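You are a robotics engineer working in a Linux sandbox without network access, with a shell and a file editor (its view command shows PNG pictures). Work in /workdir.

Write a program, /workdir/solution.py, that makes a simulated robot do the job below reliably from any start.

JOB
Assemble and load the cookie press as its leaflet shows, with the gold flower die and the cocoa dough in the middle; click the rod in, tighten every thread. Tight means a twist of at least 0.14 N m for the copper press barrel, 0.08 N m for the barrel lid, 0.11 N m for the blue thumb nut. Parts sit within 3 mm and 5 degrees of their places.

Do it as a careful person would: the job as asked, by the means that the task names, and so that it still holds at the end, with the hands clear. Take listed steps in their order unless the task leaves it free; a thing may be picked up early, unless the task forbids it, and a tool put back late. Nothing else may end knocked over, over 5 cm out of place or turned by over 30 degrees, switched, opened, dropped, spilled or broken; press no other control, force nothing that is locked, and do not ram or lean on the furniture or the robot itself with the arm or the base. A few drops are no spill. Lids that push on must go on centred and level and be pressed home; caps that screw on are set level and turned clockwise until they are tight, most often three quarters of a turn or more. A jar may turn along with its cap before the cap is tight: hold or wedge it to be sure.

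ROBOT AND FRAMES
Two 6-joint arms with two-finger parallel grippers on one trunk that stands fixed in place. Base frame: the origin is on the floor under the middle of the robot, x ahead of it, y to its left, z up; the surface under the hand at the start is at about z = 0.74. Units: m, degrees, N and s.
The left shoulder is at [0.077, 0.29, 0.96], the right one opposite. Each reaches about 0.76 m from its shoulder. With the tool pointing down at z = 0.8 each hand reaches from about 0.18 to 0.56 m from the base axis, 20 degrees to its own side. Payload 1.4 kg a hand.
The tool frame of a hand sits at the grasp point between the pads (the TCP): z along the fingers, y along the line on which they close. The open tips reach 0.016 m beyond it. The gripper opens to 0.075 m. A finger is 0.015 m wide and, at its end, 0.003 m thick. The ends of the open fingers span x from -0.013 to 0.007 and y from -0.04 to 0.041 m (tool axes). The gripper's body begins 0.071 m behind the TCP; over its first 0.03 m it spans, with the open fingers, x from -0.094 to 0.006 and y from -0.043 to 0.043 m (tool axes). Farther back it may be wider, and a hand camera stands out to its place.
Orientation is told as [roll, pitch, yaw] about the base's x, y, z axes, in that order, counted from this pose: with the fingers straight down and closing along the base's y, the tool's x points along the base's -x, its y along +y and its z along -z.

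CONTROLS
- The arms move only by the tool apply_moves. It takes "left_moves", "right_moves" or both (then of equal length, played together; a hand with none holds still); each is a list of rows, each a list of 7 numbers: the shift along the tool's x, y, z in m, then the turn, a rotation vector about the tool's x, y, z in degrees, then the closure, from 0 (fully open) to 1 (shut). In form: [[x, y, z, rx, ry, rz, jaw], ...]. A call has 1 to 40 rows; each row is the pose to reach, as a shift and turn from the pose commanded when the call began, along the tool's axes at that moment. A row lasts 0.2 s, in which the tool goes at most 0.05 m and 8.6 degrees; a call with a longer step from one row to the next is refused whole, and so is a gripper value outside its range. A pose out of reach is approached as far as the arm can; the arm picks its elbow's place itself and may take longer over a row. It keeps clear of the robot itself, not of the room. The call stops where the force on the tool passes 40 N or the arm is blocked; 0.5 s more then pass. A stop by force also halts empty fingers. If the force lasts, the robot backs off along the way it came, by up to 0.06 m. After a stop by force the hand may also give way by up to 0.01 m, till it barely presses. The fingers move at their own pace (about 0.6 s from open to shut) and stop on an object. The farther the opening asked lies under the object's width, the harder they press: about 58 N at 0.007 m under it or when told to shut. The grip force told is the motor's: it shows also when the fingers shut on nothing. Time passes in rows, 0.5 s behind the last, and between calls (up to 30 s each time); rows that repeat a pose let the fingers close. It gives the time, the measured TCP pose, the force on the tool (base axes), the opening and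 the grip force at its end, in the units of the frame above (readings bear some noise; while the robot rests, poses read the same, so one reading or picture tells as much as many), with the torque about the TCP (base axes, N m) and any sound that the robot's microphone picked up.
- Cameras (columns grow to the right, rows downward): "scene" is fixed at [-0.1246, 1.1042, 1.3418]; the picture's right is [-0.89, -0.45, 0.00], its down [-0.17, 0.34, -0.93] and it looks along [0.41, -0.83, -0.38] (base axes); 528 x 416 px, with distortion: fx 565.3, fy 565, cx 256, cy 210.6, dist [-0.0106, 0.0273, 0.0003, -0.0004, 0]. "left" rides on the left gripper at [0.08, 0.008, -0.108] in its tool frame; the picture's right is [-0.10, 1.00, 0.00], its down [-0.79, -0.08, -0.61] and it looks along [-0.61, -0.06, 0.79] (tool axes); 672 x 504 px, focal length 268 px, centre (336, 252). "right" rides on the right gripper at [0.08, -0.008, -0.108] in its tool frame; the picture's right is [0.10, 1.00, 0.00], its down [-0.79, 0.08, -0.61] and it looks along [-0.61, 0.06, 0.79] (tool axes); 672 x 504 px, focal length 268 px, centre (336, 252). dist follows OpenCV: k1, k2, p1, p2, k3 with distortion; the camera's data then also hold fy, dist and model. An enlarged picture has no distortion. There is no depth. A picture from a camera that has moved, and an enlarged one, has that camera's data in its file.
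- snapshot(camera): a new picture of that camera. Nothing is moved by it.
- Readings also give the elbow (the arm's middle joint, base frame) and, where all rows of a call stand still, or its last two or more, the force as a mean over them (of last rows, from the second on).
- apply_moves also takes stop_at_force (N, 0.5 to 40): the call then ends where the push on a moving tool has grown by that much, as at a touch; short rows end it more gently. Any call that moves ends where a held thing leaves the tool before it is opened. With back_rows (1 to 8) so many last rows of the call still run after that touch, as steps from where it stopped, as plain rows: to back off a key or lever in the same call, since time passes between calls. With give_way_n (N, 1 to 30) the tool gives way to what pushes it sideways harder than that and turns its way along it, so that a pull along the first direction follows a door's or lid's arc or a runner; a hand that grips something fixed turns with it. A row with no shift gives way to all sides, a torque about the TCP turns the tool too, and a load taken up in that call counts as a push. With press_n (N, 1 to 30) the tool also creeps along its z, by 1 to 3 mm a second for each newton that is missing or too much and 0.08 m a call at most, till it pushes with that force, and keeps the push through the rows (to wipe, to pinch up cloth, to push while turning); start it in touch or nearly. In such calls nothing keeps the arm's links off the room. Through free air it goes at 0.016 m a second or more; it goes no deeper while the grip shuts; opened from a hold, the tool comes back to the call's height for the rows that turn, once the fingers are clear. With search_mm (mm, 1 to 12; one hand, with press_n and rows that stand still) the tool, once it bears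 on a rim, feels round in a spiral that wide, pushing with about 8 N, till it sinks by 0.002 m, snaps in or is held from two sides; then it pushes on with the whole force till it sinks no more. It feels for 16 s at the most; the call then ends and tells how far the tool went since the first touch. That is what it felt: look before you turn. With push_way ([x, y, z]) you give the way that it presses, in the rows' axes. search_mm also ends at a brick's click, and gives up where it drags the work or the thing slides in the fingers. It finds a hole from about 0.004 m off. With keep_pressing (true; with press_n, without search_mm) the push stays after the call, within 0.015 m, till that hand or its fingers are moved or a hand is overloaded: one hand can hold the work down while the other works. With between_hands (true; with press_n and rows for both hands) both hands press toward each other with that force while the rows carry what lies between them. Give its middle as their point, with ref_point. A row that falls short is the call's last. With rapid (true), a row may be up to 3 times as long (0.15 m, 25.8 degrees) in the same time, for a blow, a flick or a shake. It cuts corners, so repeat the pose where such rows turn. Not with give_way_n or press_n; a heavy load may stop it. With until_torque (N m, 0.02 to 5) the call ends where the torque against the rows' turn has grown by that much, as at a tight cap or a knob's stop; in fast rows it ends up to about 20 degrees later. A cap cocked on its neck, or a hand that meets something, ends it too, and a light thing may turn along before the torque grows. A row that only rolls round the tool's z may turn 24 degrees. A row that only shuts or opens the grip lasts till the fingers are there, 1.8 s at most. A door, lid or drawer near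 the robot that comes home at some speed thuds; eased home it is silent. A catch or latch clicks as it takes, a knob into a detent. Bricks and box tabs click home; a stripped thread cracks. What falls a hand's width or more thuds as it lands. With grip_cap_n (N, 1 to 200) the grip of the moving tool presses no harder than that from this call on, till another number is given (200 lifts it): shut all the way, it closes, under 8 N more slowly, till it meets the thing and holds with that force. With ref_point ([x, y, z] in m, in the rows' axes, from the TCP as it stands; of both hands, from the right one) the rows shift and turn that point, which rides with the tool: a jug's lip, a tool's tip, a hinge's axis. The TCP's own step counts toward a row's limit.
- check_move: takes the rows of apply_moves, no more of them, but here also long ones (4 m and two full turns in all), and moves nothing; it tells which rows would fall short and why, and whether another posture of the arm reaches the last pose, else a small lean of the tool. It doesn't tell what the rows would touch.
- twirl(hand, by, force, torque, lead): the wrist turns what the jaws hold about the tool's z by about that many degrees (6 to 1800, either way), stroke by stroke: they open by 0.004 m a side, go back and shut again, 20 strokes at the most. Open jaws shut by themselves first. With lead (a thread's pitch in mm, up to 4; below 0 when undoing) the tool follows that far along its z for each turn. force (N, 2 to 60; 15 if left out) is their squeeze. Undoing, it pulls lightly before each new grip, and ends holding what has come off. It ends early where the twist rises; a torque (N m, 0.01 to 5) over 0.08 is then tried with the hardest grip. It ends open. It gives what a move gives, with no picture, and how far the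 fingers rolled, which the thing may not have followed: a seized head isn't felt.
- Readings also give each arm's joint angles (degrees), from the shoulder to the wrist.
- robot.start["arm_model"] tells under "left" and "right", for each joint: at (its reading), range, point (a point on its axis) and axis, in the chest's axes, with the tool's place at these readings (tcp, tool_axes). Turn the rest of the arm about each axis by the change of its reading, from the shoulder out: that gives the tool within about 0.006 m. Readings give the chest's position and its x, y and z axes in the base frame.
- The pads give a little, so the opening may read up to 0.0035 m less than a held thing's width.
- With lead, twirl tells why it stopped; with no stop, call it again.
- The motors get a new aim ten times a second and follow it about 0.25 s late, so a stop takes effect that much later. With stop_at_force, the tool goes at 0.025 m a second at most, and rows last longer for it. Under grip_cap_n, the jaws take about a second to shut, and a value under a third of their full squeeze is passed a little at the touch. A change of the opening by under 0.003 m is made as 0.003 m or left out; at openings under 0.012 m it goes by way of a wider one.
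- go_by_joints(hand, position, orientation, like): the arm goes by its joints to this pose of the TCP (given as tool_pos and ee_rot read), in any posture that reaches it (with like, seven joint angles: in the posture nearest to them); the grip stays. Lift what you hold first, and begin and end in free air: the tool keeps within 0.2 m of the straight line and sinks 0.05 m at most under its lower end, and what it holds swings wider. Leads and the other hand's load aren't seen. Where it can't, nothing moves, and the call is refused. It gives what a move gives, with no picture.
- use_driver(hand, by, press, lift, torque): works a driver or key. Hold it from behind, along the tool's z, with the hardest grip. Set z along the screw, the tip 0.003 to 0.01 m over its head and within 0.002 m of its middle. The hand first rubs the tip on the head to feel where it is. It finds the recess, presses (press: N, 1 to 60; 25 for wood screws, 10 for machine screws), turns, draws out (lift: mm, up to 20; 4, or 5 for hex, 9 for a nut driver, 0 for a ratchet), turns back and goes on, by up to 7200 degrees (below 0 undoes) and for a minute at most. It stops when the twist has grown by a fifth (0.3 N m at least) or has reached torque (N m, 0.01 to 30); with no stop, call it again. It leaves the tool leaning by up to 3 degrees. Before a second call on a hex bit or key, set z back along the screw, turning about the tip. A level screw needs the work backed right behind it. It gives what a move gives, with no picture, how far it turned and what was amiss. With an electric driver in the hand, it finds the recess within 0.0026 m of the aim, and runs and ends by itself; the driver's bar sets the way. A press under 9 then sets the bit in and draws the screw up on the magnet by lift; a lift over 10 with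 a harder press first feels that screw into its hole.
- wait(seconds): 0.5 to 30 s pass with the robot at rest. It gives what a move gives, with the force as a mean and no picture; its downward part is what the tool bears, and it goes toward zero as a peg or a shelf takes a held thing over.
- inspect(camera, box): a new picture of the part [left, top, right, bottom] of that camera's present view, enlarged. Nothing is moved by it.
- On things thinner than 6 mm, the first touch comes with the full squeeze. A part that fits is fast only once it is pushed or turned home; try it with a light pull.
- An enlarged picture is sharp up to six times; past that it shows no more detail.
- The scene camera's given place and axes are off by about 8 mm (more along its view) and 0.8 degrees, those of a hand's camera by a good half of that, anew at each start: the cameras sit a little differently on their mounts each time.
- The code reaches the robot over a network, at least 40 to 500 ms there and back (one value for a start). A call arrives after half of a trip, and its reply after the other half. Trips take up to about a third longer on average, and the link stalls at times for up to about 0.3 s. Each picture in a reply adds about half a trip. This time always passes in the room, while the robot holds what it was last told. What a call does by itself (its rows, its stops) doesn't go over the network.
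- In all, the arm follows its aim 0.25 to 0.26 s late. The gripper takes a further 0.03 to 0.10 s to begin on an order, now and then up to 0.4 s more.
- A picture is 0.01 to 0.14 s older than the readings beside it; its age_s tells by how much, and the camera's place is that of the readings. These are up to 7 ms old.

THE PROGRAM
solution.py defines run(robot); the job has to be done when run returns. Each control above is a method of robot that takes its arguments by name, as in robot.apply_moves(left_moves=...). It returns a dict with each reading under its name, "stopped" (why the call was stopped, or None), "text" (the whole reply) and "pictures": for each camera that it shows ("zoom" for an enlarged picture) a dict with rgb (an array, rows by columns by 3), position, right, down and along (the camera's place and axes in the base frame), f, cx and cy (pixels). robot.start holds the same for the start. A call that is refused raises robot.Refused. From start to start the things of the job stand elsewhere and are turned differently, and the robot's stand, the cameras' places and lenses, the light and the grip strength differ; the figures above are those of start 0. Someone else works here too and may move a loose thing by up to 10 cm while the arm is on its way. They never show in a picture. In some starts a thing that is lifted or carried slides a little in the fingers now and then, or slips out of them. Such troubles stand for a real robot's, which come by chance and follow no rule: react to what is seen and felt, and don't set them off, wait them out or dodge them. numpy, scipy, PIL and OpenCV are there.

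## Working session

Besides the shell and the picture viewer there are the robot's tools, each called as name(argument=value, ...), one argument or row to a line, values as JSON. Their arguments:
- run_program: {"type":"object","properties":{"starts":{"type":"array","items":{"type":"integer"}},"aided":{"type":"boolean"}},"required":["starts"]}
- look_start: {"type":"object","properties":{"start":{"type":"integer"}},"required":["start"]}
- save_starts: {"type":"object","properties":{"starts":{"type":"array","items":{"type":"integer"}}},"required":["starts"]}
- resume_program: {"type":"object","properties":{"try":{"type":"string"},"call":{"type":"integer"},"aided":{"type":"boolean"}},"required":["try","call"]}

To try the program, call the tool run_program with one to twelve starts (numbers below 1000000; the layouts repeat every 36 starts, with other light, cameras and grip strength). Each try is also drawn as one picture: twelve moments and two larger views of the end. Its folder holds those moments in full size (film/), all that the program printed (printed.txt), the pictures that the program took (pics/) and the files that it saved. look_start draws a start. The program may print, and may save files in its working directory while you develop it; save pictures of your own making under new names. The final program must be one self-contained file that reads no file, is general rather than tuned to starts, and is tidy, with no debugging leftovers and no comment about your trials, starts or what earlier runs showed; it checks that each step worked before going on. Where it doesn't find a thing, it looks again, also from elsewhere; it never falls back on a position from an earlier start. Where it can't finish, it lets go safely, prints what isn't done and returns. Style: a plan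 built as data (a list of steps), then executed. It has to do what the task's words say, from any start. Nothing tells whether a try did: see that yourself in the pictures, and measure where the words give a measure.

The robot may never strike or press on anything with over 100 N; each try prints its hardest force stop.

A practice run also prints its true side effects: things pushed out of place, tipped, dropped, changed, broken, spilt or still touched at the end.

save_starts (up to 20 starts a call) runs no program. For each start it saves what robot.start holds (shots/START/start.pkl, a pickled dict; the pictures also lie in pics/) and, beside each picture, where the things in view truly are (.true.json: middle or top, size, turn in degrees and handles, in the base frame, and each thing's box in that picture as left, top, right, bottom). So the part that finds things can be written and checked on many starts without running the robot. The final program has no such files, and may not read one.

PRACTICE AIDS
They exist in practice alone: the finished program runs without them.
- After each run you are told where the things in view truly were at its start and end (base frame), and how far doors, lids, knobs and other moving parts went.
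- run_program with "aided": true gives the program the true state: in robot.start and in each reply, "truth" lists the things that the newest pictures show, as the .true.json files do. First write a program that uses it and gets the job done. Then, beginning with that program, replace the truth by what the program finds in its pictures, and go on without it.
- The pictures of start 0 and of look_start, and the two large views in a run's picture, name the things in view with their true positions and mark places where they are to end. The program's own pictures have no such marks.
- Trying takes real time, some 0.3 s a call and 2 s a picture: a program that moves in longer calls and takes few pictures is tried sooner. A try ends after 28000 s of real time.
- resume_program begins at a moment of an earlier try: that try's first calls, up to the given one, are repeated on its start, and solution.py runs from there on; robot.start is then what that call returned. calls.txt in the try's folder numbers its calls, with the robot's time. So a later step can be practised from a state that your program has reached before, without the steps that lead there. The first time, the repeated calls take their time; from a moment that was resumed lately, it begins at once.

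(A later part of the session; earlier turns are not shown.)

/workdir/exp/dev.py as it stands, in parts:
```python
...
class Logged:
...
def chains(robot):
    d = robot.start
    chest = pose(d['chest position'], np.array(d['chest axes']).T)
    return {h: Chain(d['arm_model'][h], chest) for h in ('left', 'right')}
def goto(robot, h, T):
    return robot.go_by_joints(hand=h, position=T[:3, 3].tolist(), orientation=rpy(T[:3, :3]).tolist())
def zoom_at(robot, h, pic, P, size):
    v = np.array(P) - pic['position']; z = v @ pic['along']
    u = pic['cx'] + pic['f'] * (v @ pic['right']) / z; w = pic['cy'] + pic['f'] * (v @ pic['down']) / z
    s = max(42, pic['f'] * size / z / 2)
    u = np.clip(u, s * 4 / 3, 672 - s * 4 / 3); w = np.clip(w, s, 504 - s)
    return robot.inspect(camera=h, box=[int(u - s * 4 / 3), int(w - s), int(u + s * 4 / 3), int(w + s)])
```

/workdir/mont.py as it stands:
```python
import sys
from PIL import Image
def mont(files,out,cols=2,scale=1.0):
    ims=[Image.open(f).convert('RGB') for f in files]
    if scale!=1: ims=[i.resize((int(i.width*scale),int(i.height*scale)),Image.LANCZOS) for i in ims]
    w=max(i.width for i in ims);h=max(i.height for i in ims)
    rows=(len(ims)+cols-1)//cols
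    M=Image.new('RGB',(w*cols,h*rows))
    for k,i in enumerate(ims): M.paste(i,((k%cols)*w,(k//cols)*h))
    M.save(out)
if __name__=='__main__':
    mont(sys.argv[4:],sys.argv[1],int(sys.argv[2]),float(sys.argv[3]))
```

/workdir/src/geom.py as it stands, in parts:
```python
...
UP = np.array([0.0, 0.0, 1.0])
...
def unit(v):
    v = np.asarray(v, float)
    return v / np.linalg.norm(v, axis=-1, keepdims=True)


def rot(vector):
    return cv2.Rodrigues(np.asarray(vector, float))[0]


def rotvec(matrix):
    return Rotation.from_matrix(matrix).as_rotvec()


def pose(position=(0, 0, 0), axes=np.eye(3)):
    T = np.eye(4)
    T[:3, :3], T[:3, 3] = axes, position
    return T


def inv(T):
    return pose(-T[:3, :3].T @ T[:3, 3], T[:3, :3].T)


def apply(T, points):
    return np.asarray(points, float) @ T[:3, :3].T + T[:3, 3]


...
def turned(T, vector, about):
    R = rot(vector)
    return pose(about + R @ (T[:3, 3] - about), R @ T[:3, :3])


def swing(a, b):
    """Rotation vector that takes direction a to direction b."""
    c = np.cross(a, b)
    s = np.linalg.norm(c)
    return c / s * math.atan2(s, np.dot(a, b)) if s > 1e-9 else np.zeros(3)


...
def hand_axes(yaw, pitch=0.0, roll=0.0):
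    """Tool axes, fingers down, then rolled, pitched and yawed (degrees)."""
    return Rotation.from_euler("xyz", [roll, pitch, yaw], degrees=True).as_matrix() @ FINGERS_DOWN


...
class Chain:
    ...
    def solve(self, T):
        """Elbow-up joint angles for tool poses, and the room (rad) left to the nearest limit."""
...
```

View /workdir/v/a.png

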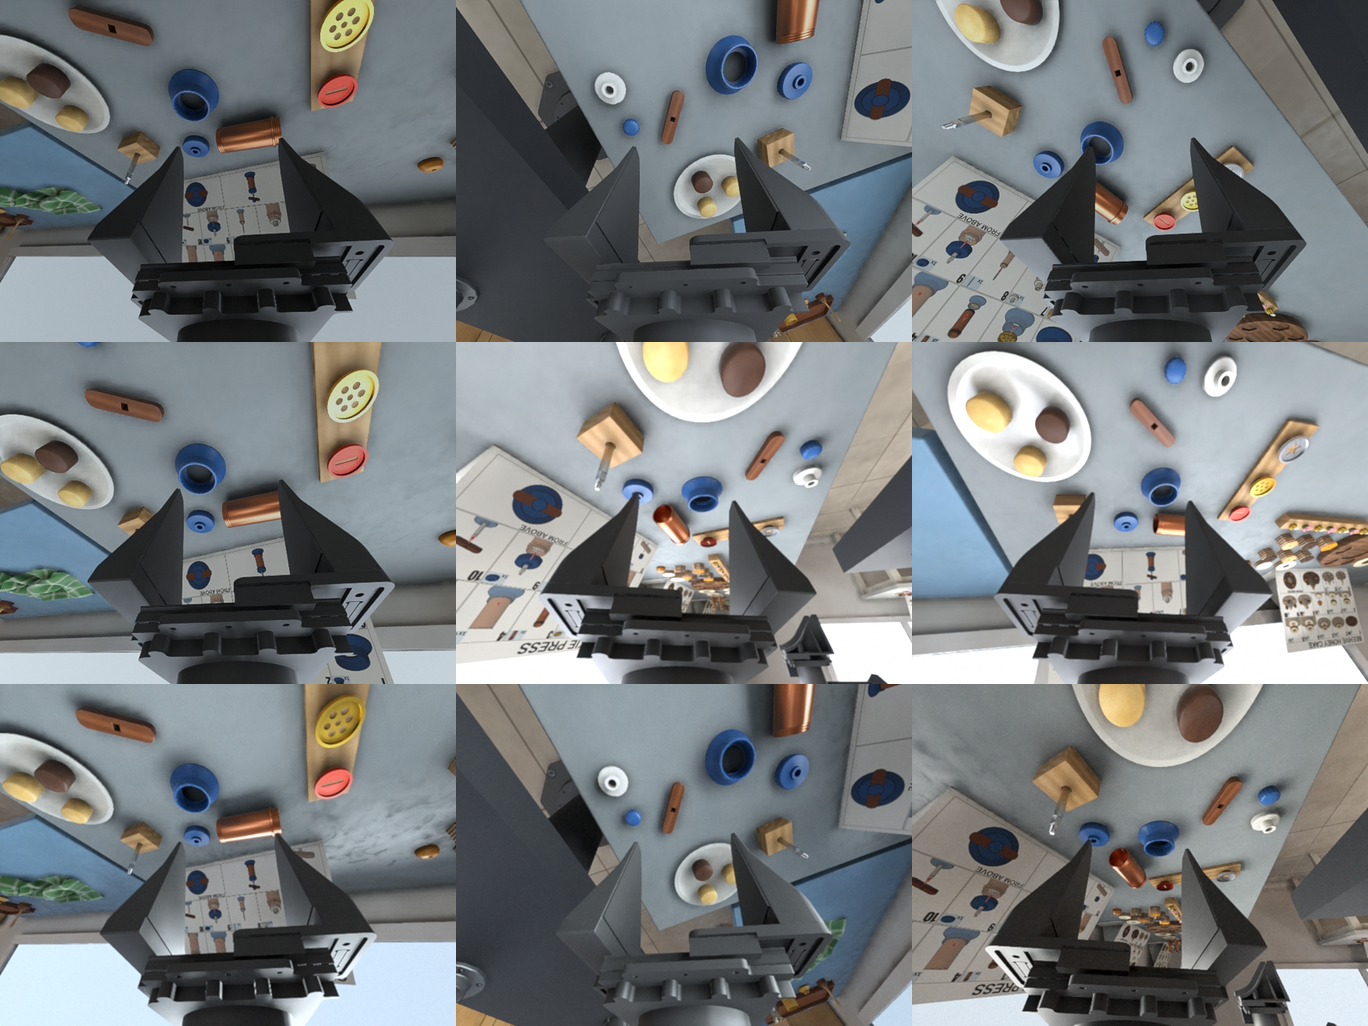

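View /workdir/runs/005_start0/film.png

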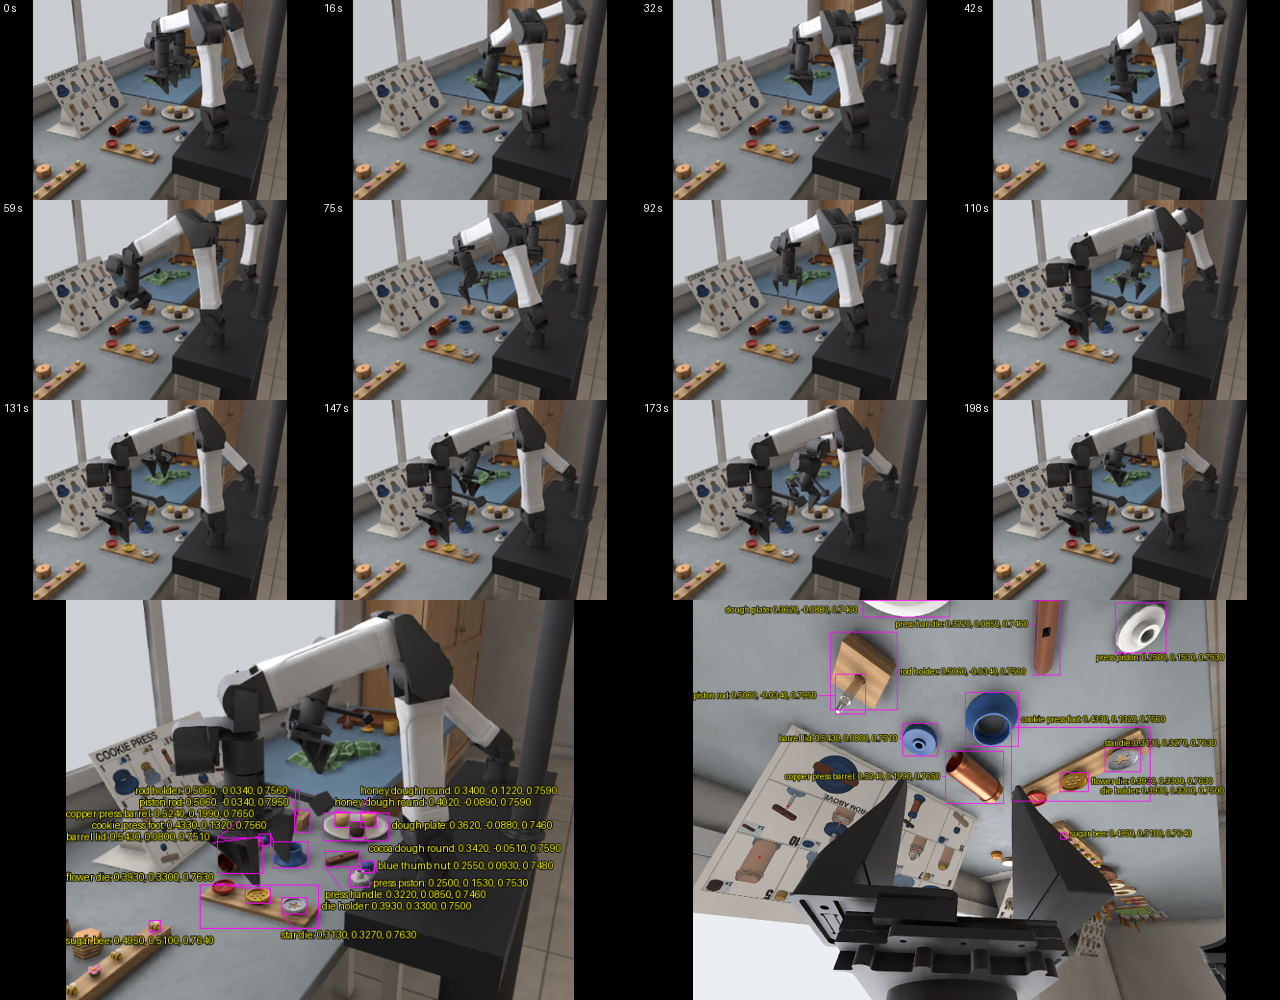

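```bash
cd /workdir; cat > exp/e3.py <<'E'
def run(robot):
    robot = Logged(robot); C = chains(robot)
    things = dict(foot=([0.433, 0.132, 0.756],.1), die=([0.393, 0.33, 0.763],.08), dough=([0.342, -0.051, 0.759],.08), piston=([0.25, 0.153, 0.753],.08),
       handle=([0.322, 0.085, 0.746],.11), barrel=([0.524, 0.199, 0.765],.14), rod=([0.506, -0.034, 0.81],.12), lid=([0.543, 0.08, 0.751],.09), nut=([0.255, 0.093, 0.748],.06))
    goto(robot, 'right', pose([0.25, -0.42, 0.96], hand_axes(0)))
    h='left'
    for name,(P,size) in things.items():
        P=np.array(P); got=0
        for look,dist,yaws in (((-0.25,0,0.97),0.24,(0,-30,-60,-90)),((-0.45,0,0.89),0.27,(-90,-110,-60,-30,0)),((-0.45,0,0.89),0.29,(30,0,-30))):
            best=None
            for pitch in ((0,-10,-20,-30) if dist<0.25 else (-35,-25,-15)):
                for yaw in yaws:
                    R=hand_axes(yaw,pitch); cam=P-R@unit(look)*dist; T=pose(cam-R@[0.08,0,-0.108],R)
                    if best is None and C[h].solve(T)[1]>0.1 and T[2,3]>0.83: best=T
            if best is None: print(name,'no view'); continue
            try: goto(robot,h,best)
            except robot.Refused as e: print(e); continue
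            robot.wait(seconds=0.5); pic=robot.snapshot(camera=h)['pictures'][h]
            zoom_at(robot,h,pic,P,size); print(name,robot.n)
        goto(robot,h,pose([0.35,0.15,0.95],hand_axes(0)))
E
cat src/geom.py exp/dev.py exp/e3.py > solution.py
```

```text
(no output)
```

run_program(
  starts=[0],
)

```text
start 0: the program ran to its end; ended at 91 s after 112 calls; force stops 0; side effects: none; picture: runs/006_start0/film.png
truly, at the start (base frame, m): cookie press foot middle [0.433, 0.132, 0.756], turned 97.0 degrees; flower die middle [0.393, 0.33, 0.763], turned -88.0 degrees; honey dough round middle [0.402, -0.089, 0.759], turned -92.0 degrees; cocoa dough round middle [0.342, -0.051, 0.759], turned -92.0 degrees; honey dough round middle [0.34, -0.122, 0.759], turned -92.0 degrees; press piston middle [0.25, 0.153, 0.753], turned 9.0 degrees; press handle middle [0.322, 0.085, 0.746], turned 58.0 degrees; copper press barrel middle [0.524, 0.199, 0.765], turned -90.0 degrees; piston rod middle [0.506, -0.034, 0.795], turned -83.0 degrees; barrel lid middle [0.543, 0.08, 0.751], turned -148.0 degrees; blue thumb nut middle [0.255, 0.093, 0.748], turned -69.0 degrees; dough plate middle [0.362, -0.088, 0.746], turned -92.0 degrees; star die middle [0.313, 0.327, 0.763], turned -88.0 degrees; rod holder middle [0.506, -0.034, 0.756], turned -83.0 degrees; die holder middle [0.393, 0.33, 0.75], turned -88.0 degrees; ribbon die middle [0.473, 0.334, 0.763], turned -88.0 degrees
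truly, at the end (base frame, m): cookie press foot middle [0.433, 0.132, 0.756], turned 97.0 degrees; flower die middle [0.393, 0.33, 0.763], turned -88.0 degrees; honey dough round middle [0.402, -0.089, 0.759], turned -92.0 degrees; cocoa dough round middle [0.342, -0.051, 0.759], turned -92.0 degrees; honey dough round middle [0.34, -0.122, 0.759], turned -92.0 degrees; press piston middle [0.25, 0.153, 0.753], turned 9.0 degrees; press handle middle [0.322, 0.085, 0.746], turned 58.0 degrees; copper press barrel middle [0.524, 0.199, 0.765], turned -90.0 degrees; piston rod middle [0.506, -0.034, 0.795], turned -83.0 degrees; barrel lid middle [0.543, 0.08, 0.751], turned -148.0 degrees; blue thumb nut middle [0.255, 0.093, 0.748], turned -69.0 degrees; star die middle [0.313, 0.327, 0.763], turned -88.0 degrees; die holder middle [0.393, 0.33, 0.75], turned -88.0 degrees; ribbon die middle [0.473, 0.334, 0.763], turned -88.0 degrees; rod holder middle [0.506, -0.034, 0.756], turned -83.0 degrees; dough plate middle [0.362, -0.088, 0.746], turned -92.0 degrees
foot 5
foot 9
foot 13
die 18
die 22
die 26
dough 31
dough 35
dough 39
piston 44
piston 48
it found no way there; nothing moved
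handle 53
handle 57
handle 61
barrel 66
barrel 70
barrel 74
rod 79
rod 83
rod 87
lid 92
lid 96
lid 100
nut 105
nut 109
it found no way there; nothing moved
```

```bash
cd /workdir; ls runs/006_start0/pics/*zoom.png | xargs -n1 basename | tr '\n' ' '; Z=($(ls runs/006_start0/pics/*zoom.png)); python3 mont.py v/a.png 3 0.75 ${Z[0]} ${Z[1]} ${Z[3]} ${Z[4]} ${Z[7]} ${Z[9]} ${Z[10]} ${Z[12]} ${Z[14]};  python3 mont.py v/b.png 3 0.75 ${Z[15]} ${Z[16]} ${Z[17]} ${Z[18]} ${Z[19]} ${Z[20]} ${Z[21]} ${Z[23]} ${Z[24]}
```

```text
005_zoom.png 010_zoom.png 014_zoom.png 020_zoom.png 025_zoom.png 029_zoom.png 035_zoom.png 040_zoom.png 044_zoom.png 050_zoom.png 055_zoom.png 061_zoom.png 066_zoom.png 070_zoom.png 076_zoom.png 081_zoom.png 085_zoom.png 091_zoom.png 096_zoom.png 100_zoom.png 106_zoom.png 110_zoom.png 115_zoom.png 121_zoom.png 125_zoom.png 
```

View /workdir/v/a.png

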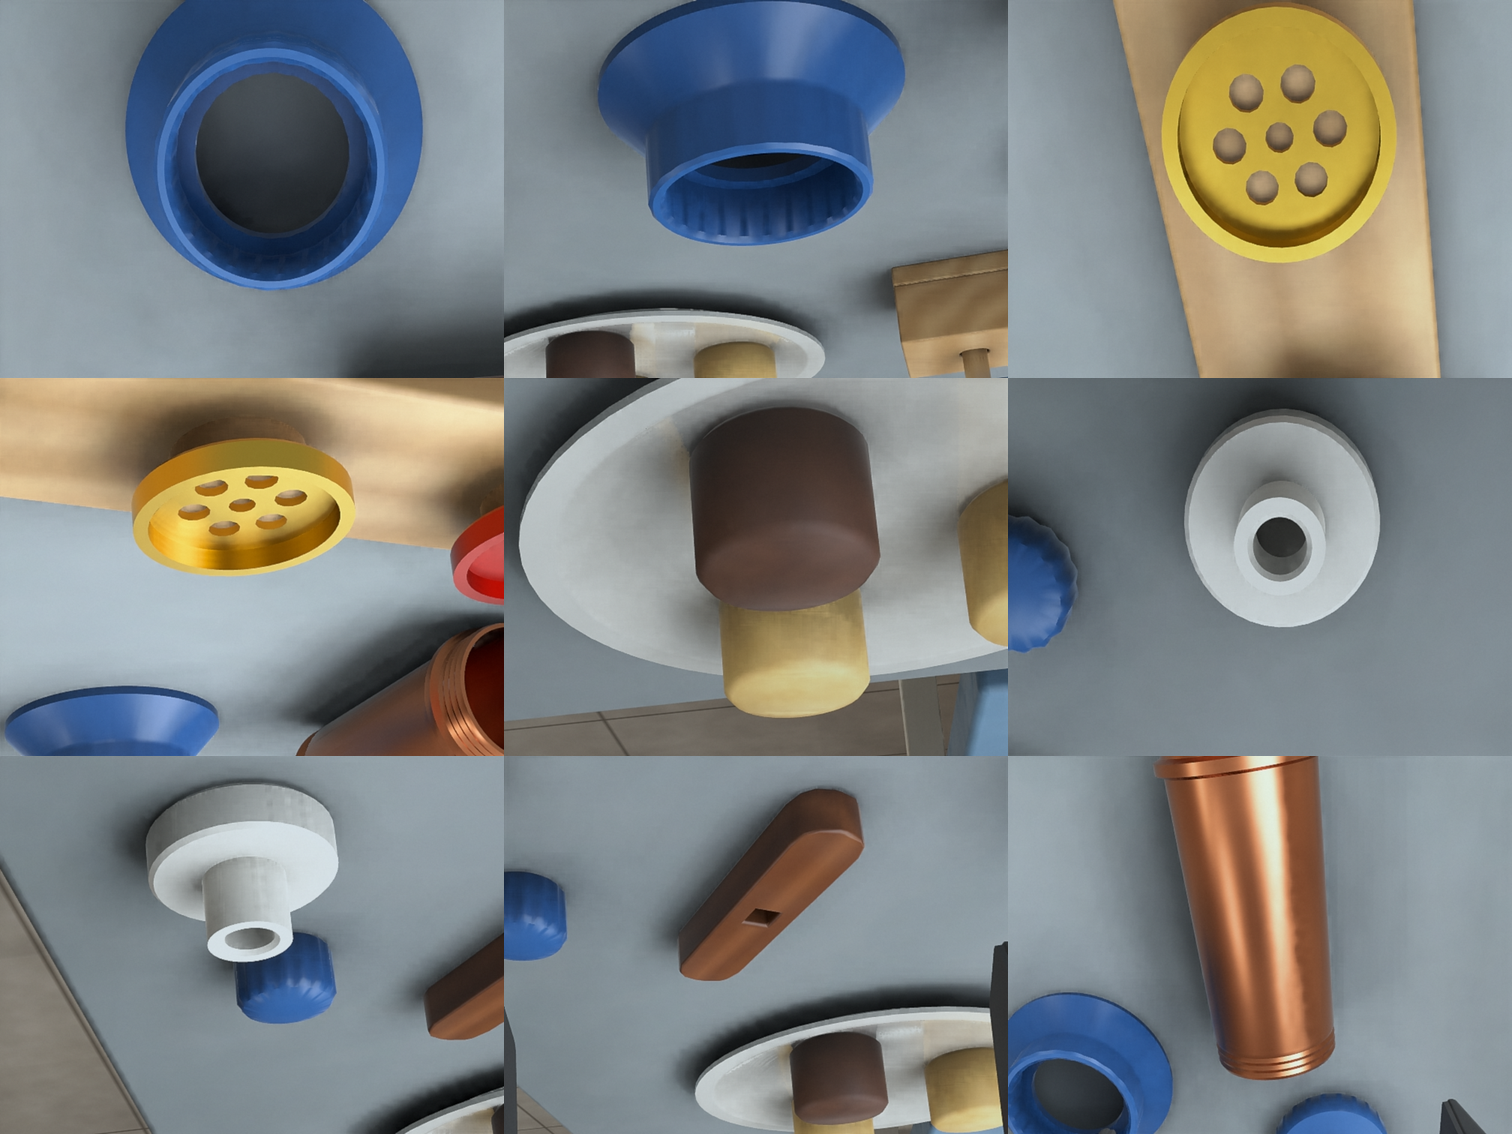

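View /workdir/v/b.png

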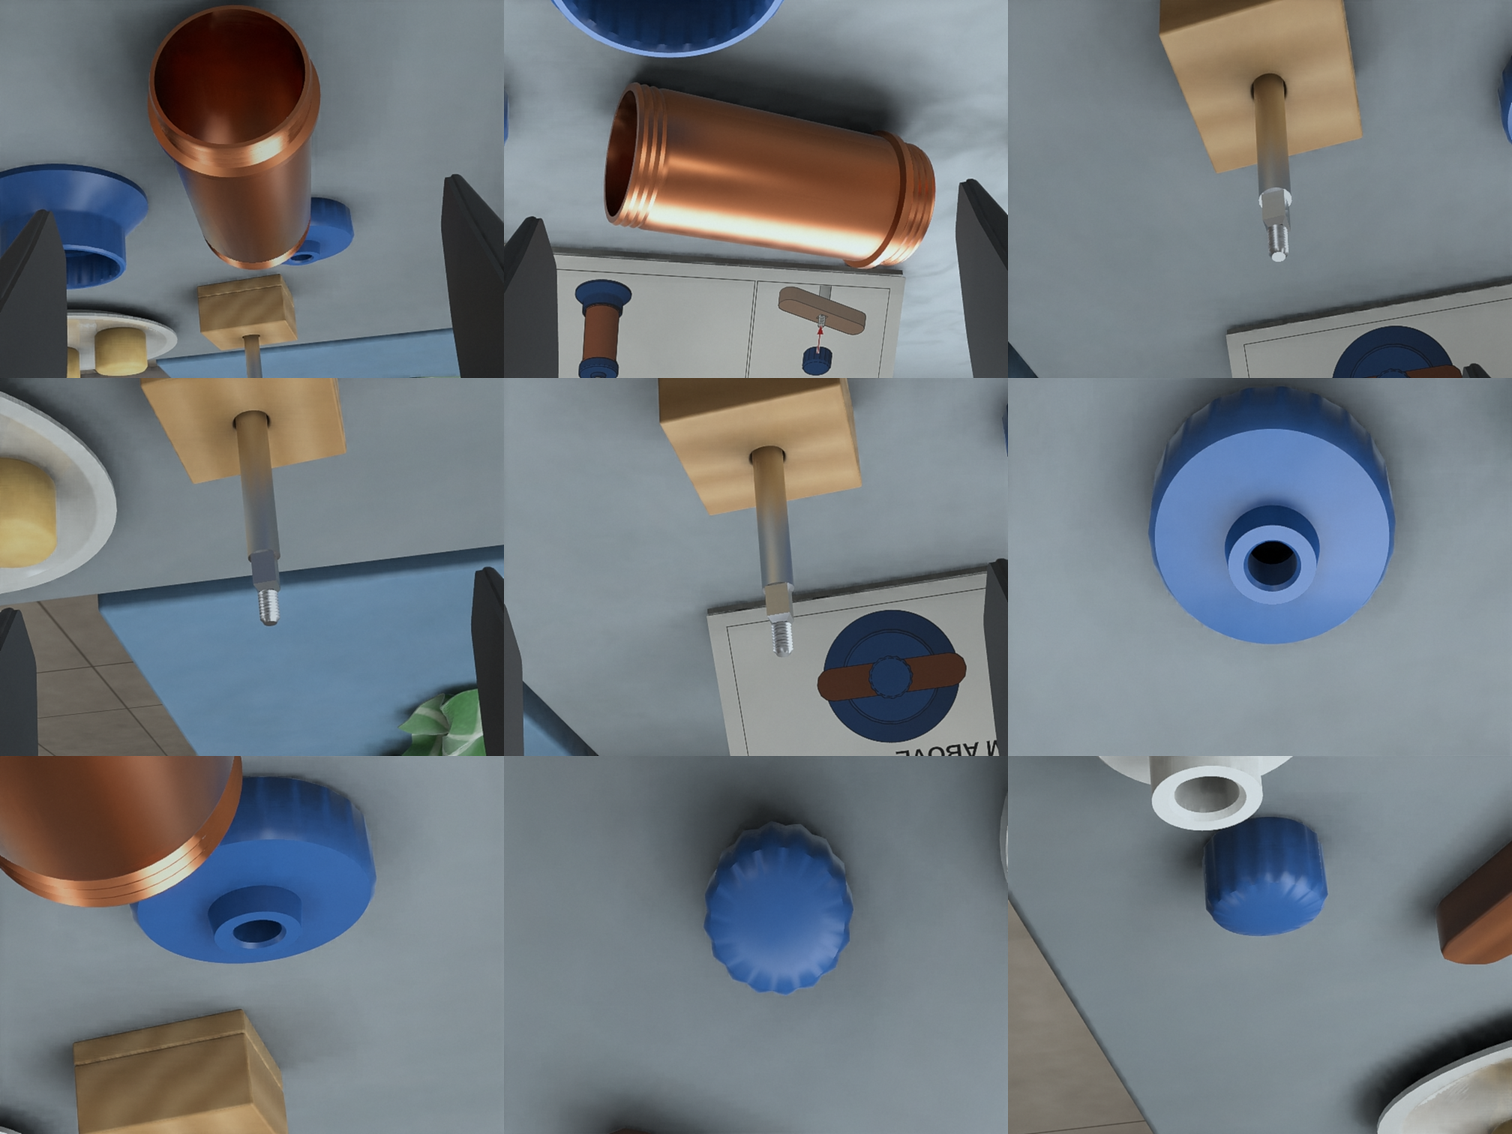

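```bash
cd /workdir; cat > src/edges.py <<'E'


class Picture:
    """One picture with its pinhole data. Points are given in the camera's frame."""

    def __init__(self, data):
        self.rgb = np.asarray(data["rgb"])[..., :3]
        self.f, self.centre = data["f"], np.array([data["cx"], data["cy"]]) - 0.5
        self.size = np.array(self.rgb.shape[1::-1])
        self.zoom = self.f / 267.6
        self.smooth = cv2.GaussianBlur(self.rgb.astype(np.float32), (0, 0), 0.8)
        self.blocked = np.zeros(self.rgb.shape[:2], bool)

    def project(self, points):
        return self.f * points[..., :2] / np.maximum(points[..., 2:], 1e-3) + self.centre

    def rays(self, pixels):
        flat = (np.asarray(pixels, float) - self.centre) / self.f
        return np.concatenate([flat, np.ones(flat.shape[:-1] + (1,))], -1)

    def shows(self, pixels, margin=3):
        inside = np.all((pixels >= margin) & (pixels < self.size - margin - 1), -1)
        at = np.clip(np.rint(pixels), 0, self.size - 1).astype(int)
        return inside & ~self.blocked[at[..., 1], at[..., 0]]

    def sample(self, image, pixels):
        pixels = pixels.astype(np.float32)
        return cv2.remap(image, pixels[..., 0], pixels[..., 1], cv2.INTER_LINEAR, borderMode=cv2.BORDER_REPLICATE)

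    def contrast(self, pixels, normals, reach):
        """Strength of the colour change along each normal, in half-pixel steps out to +-reach."""
        steps = np.arange(-2 * reach - 2, 2 * reach + 3) / 2
        colour = self.sample(self.smooth, pixels[:, None] + steps[None, :, None] * normals[:, None])
        return steps[2:-2], np.linalg.norm(colour[:, 4:] - colour[:, :-4], axis=-1) / 2


class Turned:
    """A solid of revolution about z. The section runs anticlockwise in (r, z), in mm.

    rings and walls name the corners and the sides of the section that show as edges."""

    def __init__(self, section, rings, walls):
        self.section = np.array(section, float) / 1000
        self.rings, self.walls = rings, walls
        self.radius, self.height = self.section.max(0)

    def outline(self, eye, spacing):
        points, tangents, groups = [], [], []
        for i in self.rings:
            r, z = self.section[i]
            count = max(16, int(2 * math.pi * r / spacing))
            a = np.arange(count) * 2 * math.pi / count
            points.append(np.stack([r * np.cos(a), r * np.sin(a), np.full(count, z)], 1))
            tangents.append(np.stack([-np.sin(a), np.cos(a), np.zeros(count)], 1))
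            groups.append(np.full(count, i))
        for i in self.walls:
            (r0, z0), (r1, z1) = self.section[i], self.section[i + 1]
            cosine = (r0 + (r1 - r0) / (z1 - z0) * (eye[2] - z0)) / max(np.hypot(eye[0], eye[1]), 1e-6)
            if abs(cosine) < 1:
                count = max(2, int(math.hypot(r1 - r0, z1 - z0) / spacing))
                for a in math.atan2(eye[1], eye[0]) + np.array([1, -1]) * math.acos(cosine):
                    p0, p1 = (np.array([r * math.cos(a), r * math.sin(a), z]) for r, z in ((r0, z0), (r1, z1)))
                    points.append(p0 + (np.arange(count)[:, None] + 0.5) / count * (p1 - p0))
                    tangents.append(np.tile(unit(p1 - p0), (count, 1)))
                    groups.append(np.full(count, 100 + i))
        return np.concatenate(points), np.concatenate(tangents), np.concatenate(groups)

    def hides(self, points, eye):
        """Which points the solid hides from the eye."""
        way = unit(eye - points)
        far = np.linalg.norm(eye - points, axis=1)
        a0 = np.sum(way[:, :2] ** 2, 1)
        b0 = np.sum(way[:, :2] * points[:, :2], 1)
        c0 = np.sum(points[:, :2] ** 2, 1)
        hidden = np.zeros(len(points), bool)
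        with np.errstate(all="ignore"):
            for (r0, z0), (r1, z1) in zip(self.section, np.roll(self.section, -1, 0)):
                if abs(z1 - z0) < 1e-6:
                    t = (z0 - points[:, 2]) / way[:, 2]
                    r = np.sqrt(a0 * t * t + 2 * b0 * t + c0)
                    hidden |= (t > 6e-4) & (t < far) & (r > min(r0, r1)) & (r < max(r0, r1))
                    continue
                slope = (r1 - r0) / (z1 - z0)
                r, dr = r0 + slope * (points[:, 2] - z0), slope * way[:, 2]
                a, b, c = a0 - dr * dr, b0 - r * dr, c0 - r * r
                root = np.sqrt(b * b - a * c)
                for t in ((-b - root) / a, (-b + root) / a):
                    z = points[:, 2] + t * way[:, 2]
                    hidden |= (t > 6e-4) & (t < far) & (z > min(z0, z1)) & (z < max(z0, z1))
        return hidden


class Prism:
    """A convex prism along z from an anticlockwise plan, in mm, with marks drawn on its top."""

    def __init__(self, plan, bottom, top, marks=(), uprights=False):
        self.plan, self.bottom, self.height = np.array(plan, float) / 1000, bottom / 1000, top / 1000
        self.radius = np.linalg.norm(self.plan, axis=1).max()
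        sides = np.roll(self.plan, -1, 0) - self.plan
        outward = unit(np.stack([sides[:, 1], -sides[:, 0], np.zeros(len(sides))], 1))
        self.normals = np.vstack([outward, UP, -UP])
        self.offsets = np.r_[np.sum(outward[:, :2] * self.plan, 1), self.height, -self.bottom]
        loops = [(self.plan, self.bottom), (self.plan, self.height)] + [(np.array(m) / 1000, self.height) for m in marks]
        self.lines = [(np.r_[a, z], np.r_[b, z], group) for group, (loop, z) in enumerate(loops)
                      for a, b in zip(loop, np.roll(loop, -1, 0))]
        if uprights:
            self.lines += [(np.r_[a, self.bottom], np.r_[a, self.height], 100) for a in self.plan]

    def outline(self, eye, spacing):
        points, tangents, groups = [], [], []
        for a, b, group in self.lines:
            count = max(1, int(np.linalg.norm(b - a) / spacing))
            points.append(a + (np.arange(count)[:, None] + 0.5) / count * (b - a))
            tangents.append(np.tile(unit(b - a), (count, 1)))
            groups.append(np.full(count, group))
        return np.concatenate(points), np.concatenate(tangents), np.concatenate(groups)

    def hides(self, points, eye):
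        with np.errstate(all="ignore"):
            rate = unit(eye - points) @ self.normals.T
            t = (self.offsets - points @ self.normals.T) / rate
        enter = np.where(rate < 0, t, 0).max(1)
        leave = np.where(rate > 0, t, np.inf).min(1)
        return (leave > np.maximum(enter, 0) + 6e-4) & (enter < np.linalg.norm(eye - points, axis=1))


def visible_edges(picture, solids, covers=(), spacing=5.0):
    """Edge points of (shape, pose) pairs that the picture shows: (owner, point, tangent, group)."""
    found = []
    for k, (shape, T) in enumerate(solids):
        points, tangents, groups = shape.outline(inv(T)[:3, 3], spacing * max(T[2, 3], 0.03) / picture.f)
        seen = apply(T, points)
        keep = np.flatnonzero(picture.shows(picture.project(seen)) & (seen[:, 2] > 0.02))
        for other, place in list(solids) + list(covers):
            back = inv(place)
            keep = keep[~other.hides(apply(back, seen[keep]), back[:3, 3])]
        found.append((np.full(len(keep), k), points[keep], tangents[keep], groups[keep]))
    return [np.concatenate(column) for column in zip(*found)]


def edge_pixels(picture, poses, owner, points, tangents):
    """Where edge points fall in the picture, and their normals there."""
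    T = np.asarray(poses)[owner]
    seen = np.einsum("nij,nj->ni", T[:, :3, :3], points) + T[:, :3, 3]
    pixels = picture.project(seen)
    along = picture.project(seen + 1e-4 * np.einsum("nij,nj->ni", T[:, :3, :3], tangents)) - pixels
    return pixels, unit(np.stack([along[:, 1], -along[:, 0] + 1e-12], 1))


def nearest_edges(picture, pixels, normals, reach):
    """Offset of the likeliest edge along each normal, and how sure it is (0 to 1)."""
    steps, strength = picture.contrast(pixels, normals, reach + 1)
    left, middle, right = strength[:, :-2], strength[:, 1:-1], strength[:, 2:]
    peak = (middle >= left) & (middle > right)
    merit = np.where(peak, middle / (middle + 12) * np.exp(-0.5 * (steps[1:-1] / (0.7 * reach)) ** 2), 0)
    best = merit.argmax(1)
    rows = np.arange(len(best))
    l, m, r = left[rows, best], middle[rows, best], right[rows, best]
    offset = steps[1:-1][best] + 0.25 * (l - r) / np.minimum(l - 2 * m + r, -1e-6)
    sure = np.clip((m - 2.0) / 6.0, 0, 1) * (merit[rows, best] > 0)
    offset = np.where(sure > 0, offset, 0)
    return offset, sure * picture.shows(pixels + offset[:, None] * normals)
E
cat > dv.py <<'E'
import sys,json,pickle,glob,os
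exec(open('/workdir/src/geom.py').read()); exec(open('/workdir/src/edges.py').read())
from PIL import Image
np.set_printoptions(precision=3,suppress=True,linewidth=200)
def loadpic(f):
    d=json.load(open(f[:-4]+'.json')); d['rgb']=np.array(Image.open(f).convert('RGB'))
    p=Picture(d); u,_,v=np.linalg.svd(np.array([d['right'],d['down'],d['along']]).T); p.T=pose(d['position'],u@v); p.name=f
    return p
def loadlog(run):
    L=[]; f=open(run+'/log.pkl','rb')
    while True:
        try: L.append(pickle.load(f))
        except EOFError: return L
def draw(pic,solids,covers=(),img=None,scale=1,col=(255,0,255)):
    if img is None: img=cv2.resize(pic.rgb,None,fx=scale,fy=scale,interpolation=cv2.INTER_CUBIC)
    o,P,t,g=visible_edges(pic,solids,covers,spacing=4/scale)
    if len(o):
        px,n=edge_pixels(pic,[T for _,T in solids],o,P,t)
        for x,y in (px+0.5)*scale-0.5: cv2.circle(img,(int(x*16),int(y*16)),10,col,-1,cv2.LINE_AA,4)
    return img
def savemont(imgs,out,cols=3):
    h=max(i.shape[0] for i in imgs); w=max(i.shape[1] for i in imgs); rows=(len(imgs)+cols-1)//cols
    M=np.zeros((h*rows,w*cols,3),np.uint8)
    for k,i in enumerate(imgs): M[(k//cols)*h:(k//cols)*h+i.shape[0],(k%cols)*w:(k%cols)*w+i.shape[1]]=i
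    Image.fromarray(M).save(out)
E
cat > dims.py <<'E'
from dv import *
Z=sorted(glob.glob('runs/006_start0/pics/*zoom.png'))
def gsearch(pic,shape,T,rng=130):
    best=(-1,)
    gx=cv2.Sobel(pic.smooth,cv2.CV_32F,1,0)/8; gy=cv2.Sobel(pic.smooth,cv2.CV_32F,0,1)/8
    k=(gx**2+gy**2).sum(-1); mag=np.sqrt(k); 
    c2=((gx**2-gy**2).sum(-1))/(k+16); s2=(2*(gx*gy).sum(-1))/(k+16)
    c2=cv2.GaussianBlur(c2,(0,0),1.5); s2=cv2.GaussianBlur(s2,(0,0),1.5)
    for sc in np.arange(0.92,1.09,0.01):
        T2=pose(T[:3,3]*sc,T[:3,:3]); o,P,t,g=visible_edges(pic,[(shape,T2)]); px,n=edge_pixels(pic,[T2],o,P,t)
        acc=np.zeros((2*rng+1,2*rng+1),np.float32)
        C=np.pad(c2,rng+2);S=np.pad(s2,rng+2)
        for (x,y),(a,b) in zip(np.rint(px).astype(int),n):
            acc+=C[y+2:y+2*rng+3,x+2:x+2*rng+3]*(a*a-b*b)+S[y+2:y+2*rng+3,x+2:x+2*rng+3]*(2*a*b)
        acc/=len(px); j,i=np.unravel_index(acc.argmax(),acc.shape)
        if acc.max()>best[0]: best=(acc.max(),T2,np.array([i-rng,j-rng]))
    s,T2,d=best; c=T2[:3,3]; r2=pic.rays(pic.project(c)+d)
    return turned(T2,swing(c,r2),np.zeros(3))
def fit(make,x0,sig,views,Tw,names=None,reaches=(10,8,6,5,4,3,3,2,2,2)):
    pics=[loadpic(Z[v]) for v in views]; x0=np.array(x0,float); x=x0.copy(); sig=np.array(sig,float)
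    Ts=[]
    for p in pics:
        T=inv(p.T)@Tw
        for k in range(2): T=gsearch(p,make(x),T,130 if k==0 else 20)
        Ts.append(T)
    R0=[T[:3,:3] for T in Ts]
    nv=len(pics); nx=len(x)
    for reach in reaches:
        H=np.zeros((nx+6*nv,)*2); b=np.zeros(nx+6*nv); res=[]
        for v,(p,T) in enumerate(zip(pics,Ts)):
            sh=make(x); eye=inv(T)[:3,3]; sp=3*T[2,3]/p.f
            P,t,g=sh.outline(eye,sp); keep=p.shows(p.project(apply(T,P)))&~sh.hides(P,eye)
            o=np.zeros(keep.sum(),int); px,n=edge_pixels(p,[T],o,P[keep],t[keep]); off,w=nearest_edges(p,px,n,reach)
            w=w/(1+(off/(0.3*reach))**2); J=np.zeros((len(px),nx+6*nv))
            for k in range(nx):
                x2=x.copy(); x2[k]+=1e-5; P2=make(x2).outline(eye,sp)[0]
                if len(P2)!=len(P): x2[k]-=2e-5; P2=2*P-make(x2).outline(eye,sp)[0]
                J[:,k]=((p.project(apply(T,P2[keep]))-px)*n).sum(1)/1e-5
            for k in range(6):
                e=np.zeros(6); e[k]=1e-6; J[:,nx+6*v+k]=((p.project(apply(T@pose(e[:3],rot(e[3:])),P[keep]))-px)*n).sum(1)/1e-6
            H+=J.T@(w[:,None]*J)/4; b+=J.T@(w*off)/4
            i=nx+6*v+3; H[i:i+3,i:i+3]+=np.eye(3)/0.05**2; b[i:i+3]-=rotvec(R0[v].T@T[:3,:3])/0.05**2
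            res.append({int(k):(round(float(np.average(np.abs(off[g[keep]==k]),weights=w[g[keep]==k]+1e-9)),1),round(float(w[g[keep]==k].mean()),1)) for k in np.unique(g[keep])})
        H[:nx,:nx]+=np.diag(1/sig**2); b[:nx]-=(x-x0)/sig**2
        d=np.linalg.solve(H,b); x+=d[:nx]
        Ts=[T@pose(d[nx+6*v:nx+6*v+3],rot(d[nx+6*v+3:nx+6*v+6])) for v,T in enumerate(Ts)]
    print('x',x,'\n sd',np.sqrt(np.diag(np.linalg.inv(H))[:nx]))
    for r,T,p in zip(res,Ts,pics): print('  ',r,'dist ratio %.3f'%(np.linalg.norm(T[:3,3])/np.linalg.norm((inv(p.T)@Tw)[:3,3])))
    return [draw(p,[(make(x),T)]) for p,T in zip(pics,Ts)]
if __name__=='__main__':
    im=[]
    foot=lambda x:Turned([(39,0),(x[0],0),(x[0],x[1]),(x[2],x[3]),(x[2],x[4]),(x[5],x[4]),(x[5],x[6]),(x[7],x[6]),(x[7],x[6]-2)],[1,2,3,4,5,7],[2,3])
    im+=fit(foot,[40,2.5,27.5,17,33,24.5,15,20.5],[.001,1,1,2,1,1,3,1],[0,1,2],pose([0.433,0.132,0.74]))[:2]
    die=lambda x:Turned([(0,0),(x[0],0),(x[0],x[1]),(x[2],x[1]),(x[2],x[3]),(0,x[3])],[1,2,3,4],[1])
    im+=fit(die,[23.5,7,20.5,2],[.001,1,1,1],[3,4,5],pose([0.393,0.33,0.76]))[1:2]
    pis=lambda x:Turned([(0,0),(x[0],0),(x[0],x[1]),(x[2],x[1]),(x[2],x[3]),(x[4],x[3]),(x[5],x[6]),(x[5],10),(0,10)],[1,2,3,4,5,6],[1,3])
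    im+=fit(pis,[20.5,10,9,26,6.3,5.3,25],[.001,1,1,1,1,1,1],[9,10],pose([0.25,0.153,0.74]))
    lid=lambda x:Turned([(25,0),(x[0],0),(x[0],x[7]),(x[8],x[1]),(x[2],x[1]),(x[2],x[3]),(x[4],x[3]),(x[5],x[6]),(x[5],12),(25,12)],[1,3,4,5,6,7],[1,4])
    im+=fit(lid,[28.2,15,10,22,6.3,5.5,21,14,27.5],[.001,1,1,1,1,1,1,1,1],[20,22],pose([0.543,0.08,0.74]))[:1]
    savemont(im,'v/a.png',3)
E
time python3 dims.py
```

```text
x [40.     2.927 27.522 16.416 33.003 25.736 16.984 19.952] 
 sd [0.001 0.043 0.019 0.261 0.05  0.021 0.07  0.035]
   {1: (0.2, 0.8), 2: (0.1, 0.9), 3: (0.7, 0.1), 4: (0.1, 0.9), 5: (0.1, 0.9), 7: (0.3, 0.6), 103: (0.4, 0.6)} dist ratio 0.988
   {1: (0.1, 0.9), 2: (0.1, 0.9), 3: (0.5, 0.0), 4: (0.1, 0.9), 5: (0.1, 0.7), 7: (0.2, 0.8), 102: (0.4, 0.4), 103: (0.3, 0.4)} dist ratio 0.985
   {1: (0.1, 0.9), 2: (0.1, 0.9), 3: (0.7, 0.0), 4: (0.2, 0.9), 5: (0.2, 0.9), 7: (0.2, 0.6), 102: (0.3, 0.7), 103: (0.6, 0.3)} dist ratio 0.991
x [23.5    5.785 20.327  0.869] 
 sd [0.001 0.041 0.019 0.059]
   {1: (0.2, 0.5), 2: (0.1, 0.9), 3: (0.2, 0.7), 4: (0.2, 0.6), 101: (0.1, 0.9)} dist ratio 0.972
   {1: (0.2, 0.7), 2: (0.1, 0.9), 3: (0.2, 0.7), 4: (0.2, 0.6), 101: (0.2, 0.8)} dist ratio 0.973
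   {1: (0.2, 0.7), 2: (0.2, 0.9), 3: (0.3, 0.6), 4: (0.2, 0.4), 101: (0.2, 0.8)} dist ratio 0.986
x [20.5    9.831  9.064 25.924  6.375  5.34  24.85 ] 
 sd [0.001 0.071 0.021 0.093 0.036 0.035 0.112]
   {1: (0.4, 0.6), 2: (0.2, 0.8), 3: (0.4, 0.4), 4: (0.1, 0.8), 5: (0.1, 0.7), 6: (0.2, 0.9), 101: (0.2, 0.8), 103: (0.3, 0.7)} dist ratio 0.993
   {1: (0.5, 0.5), 2: (0.2, 0.8), 3: (0.4, 0.2), 4: (0.1, 0.9), 5: (0.2, 0.6), 6: (0.2, 0.9), 101: (0.3, 0.7), 103: (0.4, 0.4)} dist ratio 0.985
x [28.2   15.467 10.035 22.498  6.523  5.617 21.462 14.    27.005] 
 sd [0.001 0.1   0.036 0.111 0.041 0.044 0.124 1.    0.055]
   {1: (0.6, 0.3), 3: (0.2, 0.9), 4: (2.1, 0.0), 5: (0.1, 0.9), 6: (0.2, 0.8), 7: (0.2, 0.9), 101: (0.6, 0.4), 104: (0.5, 0.3)} dist ratio 0.992
   {1: (0.4, 0.6), 3: (0.1, 0.9), 4: (0.9, 0.2), 5: (0.2, 0.4), 6: (0.2, 0.8), 7: (0.1, 1.0), 101: (1.5, 0.1), 104: (1.1, 0.1)} dist ratio 0.986
real	0m15.783s
user	0m15.670s
sys	0m0.184s
```

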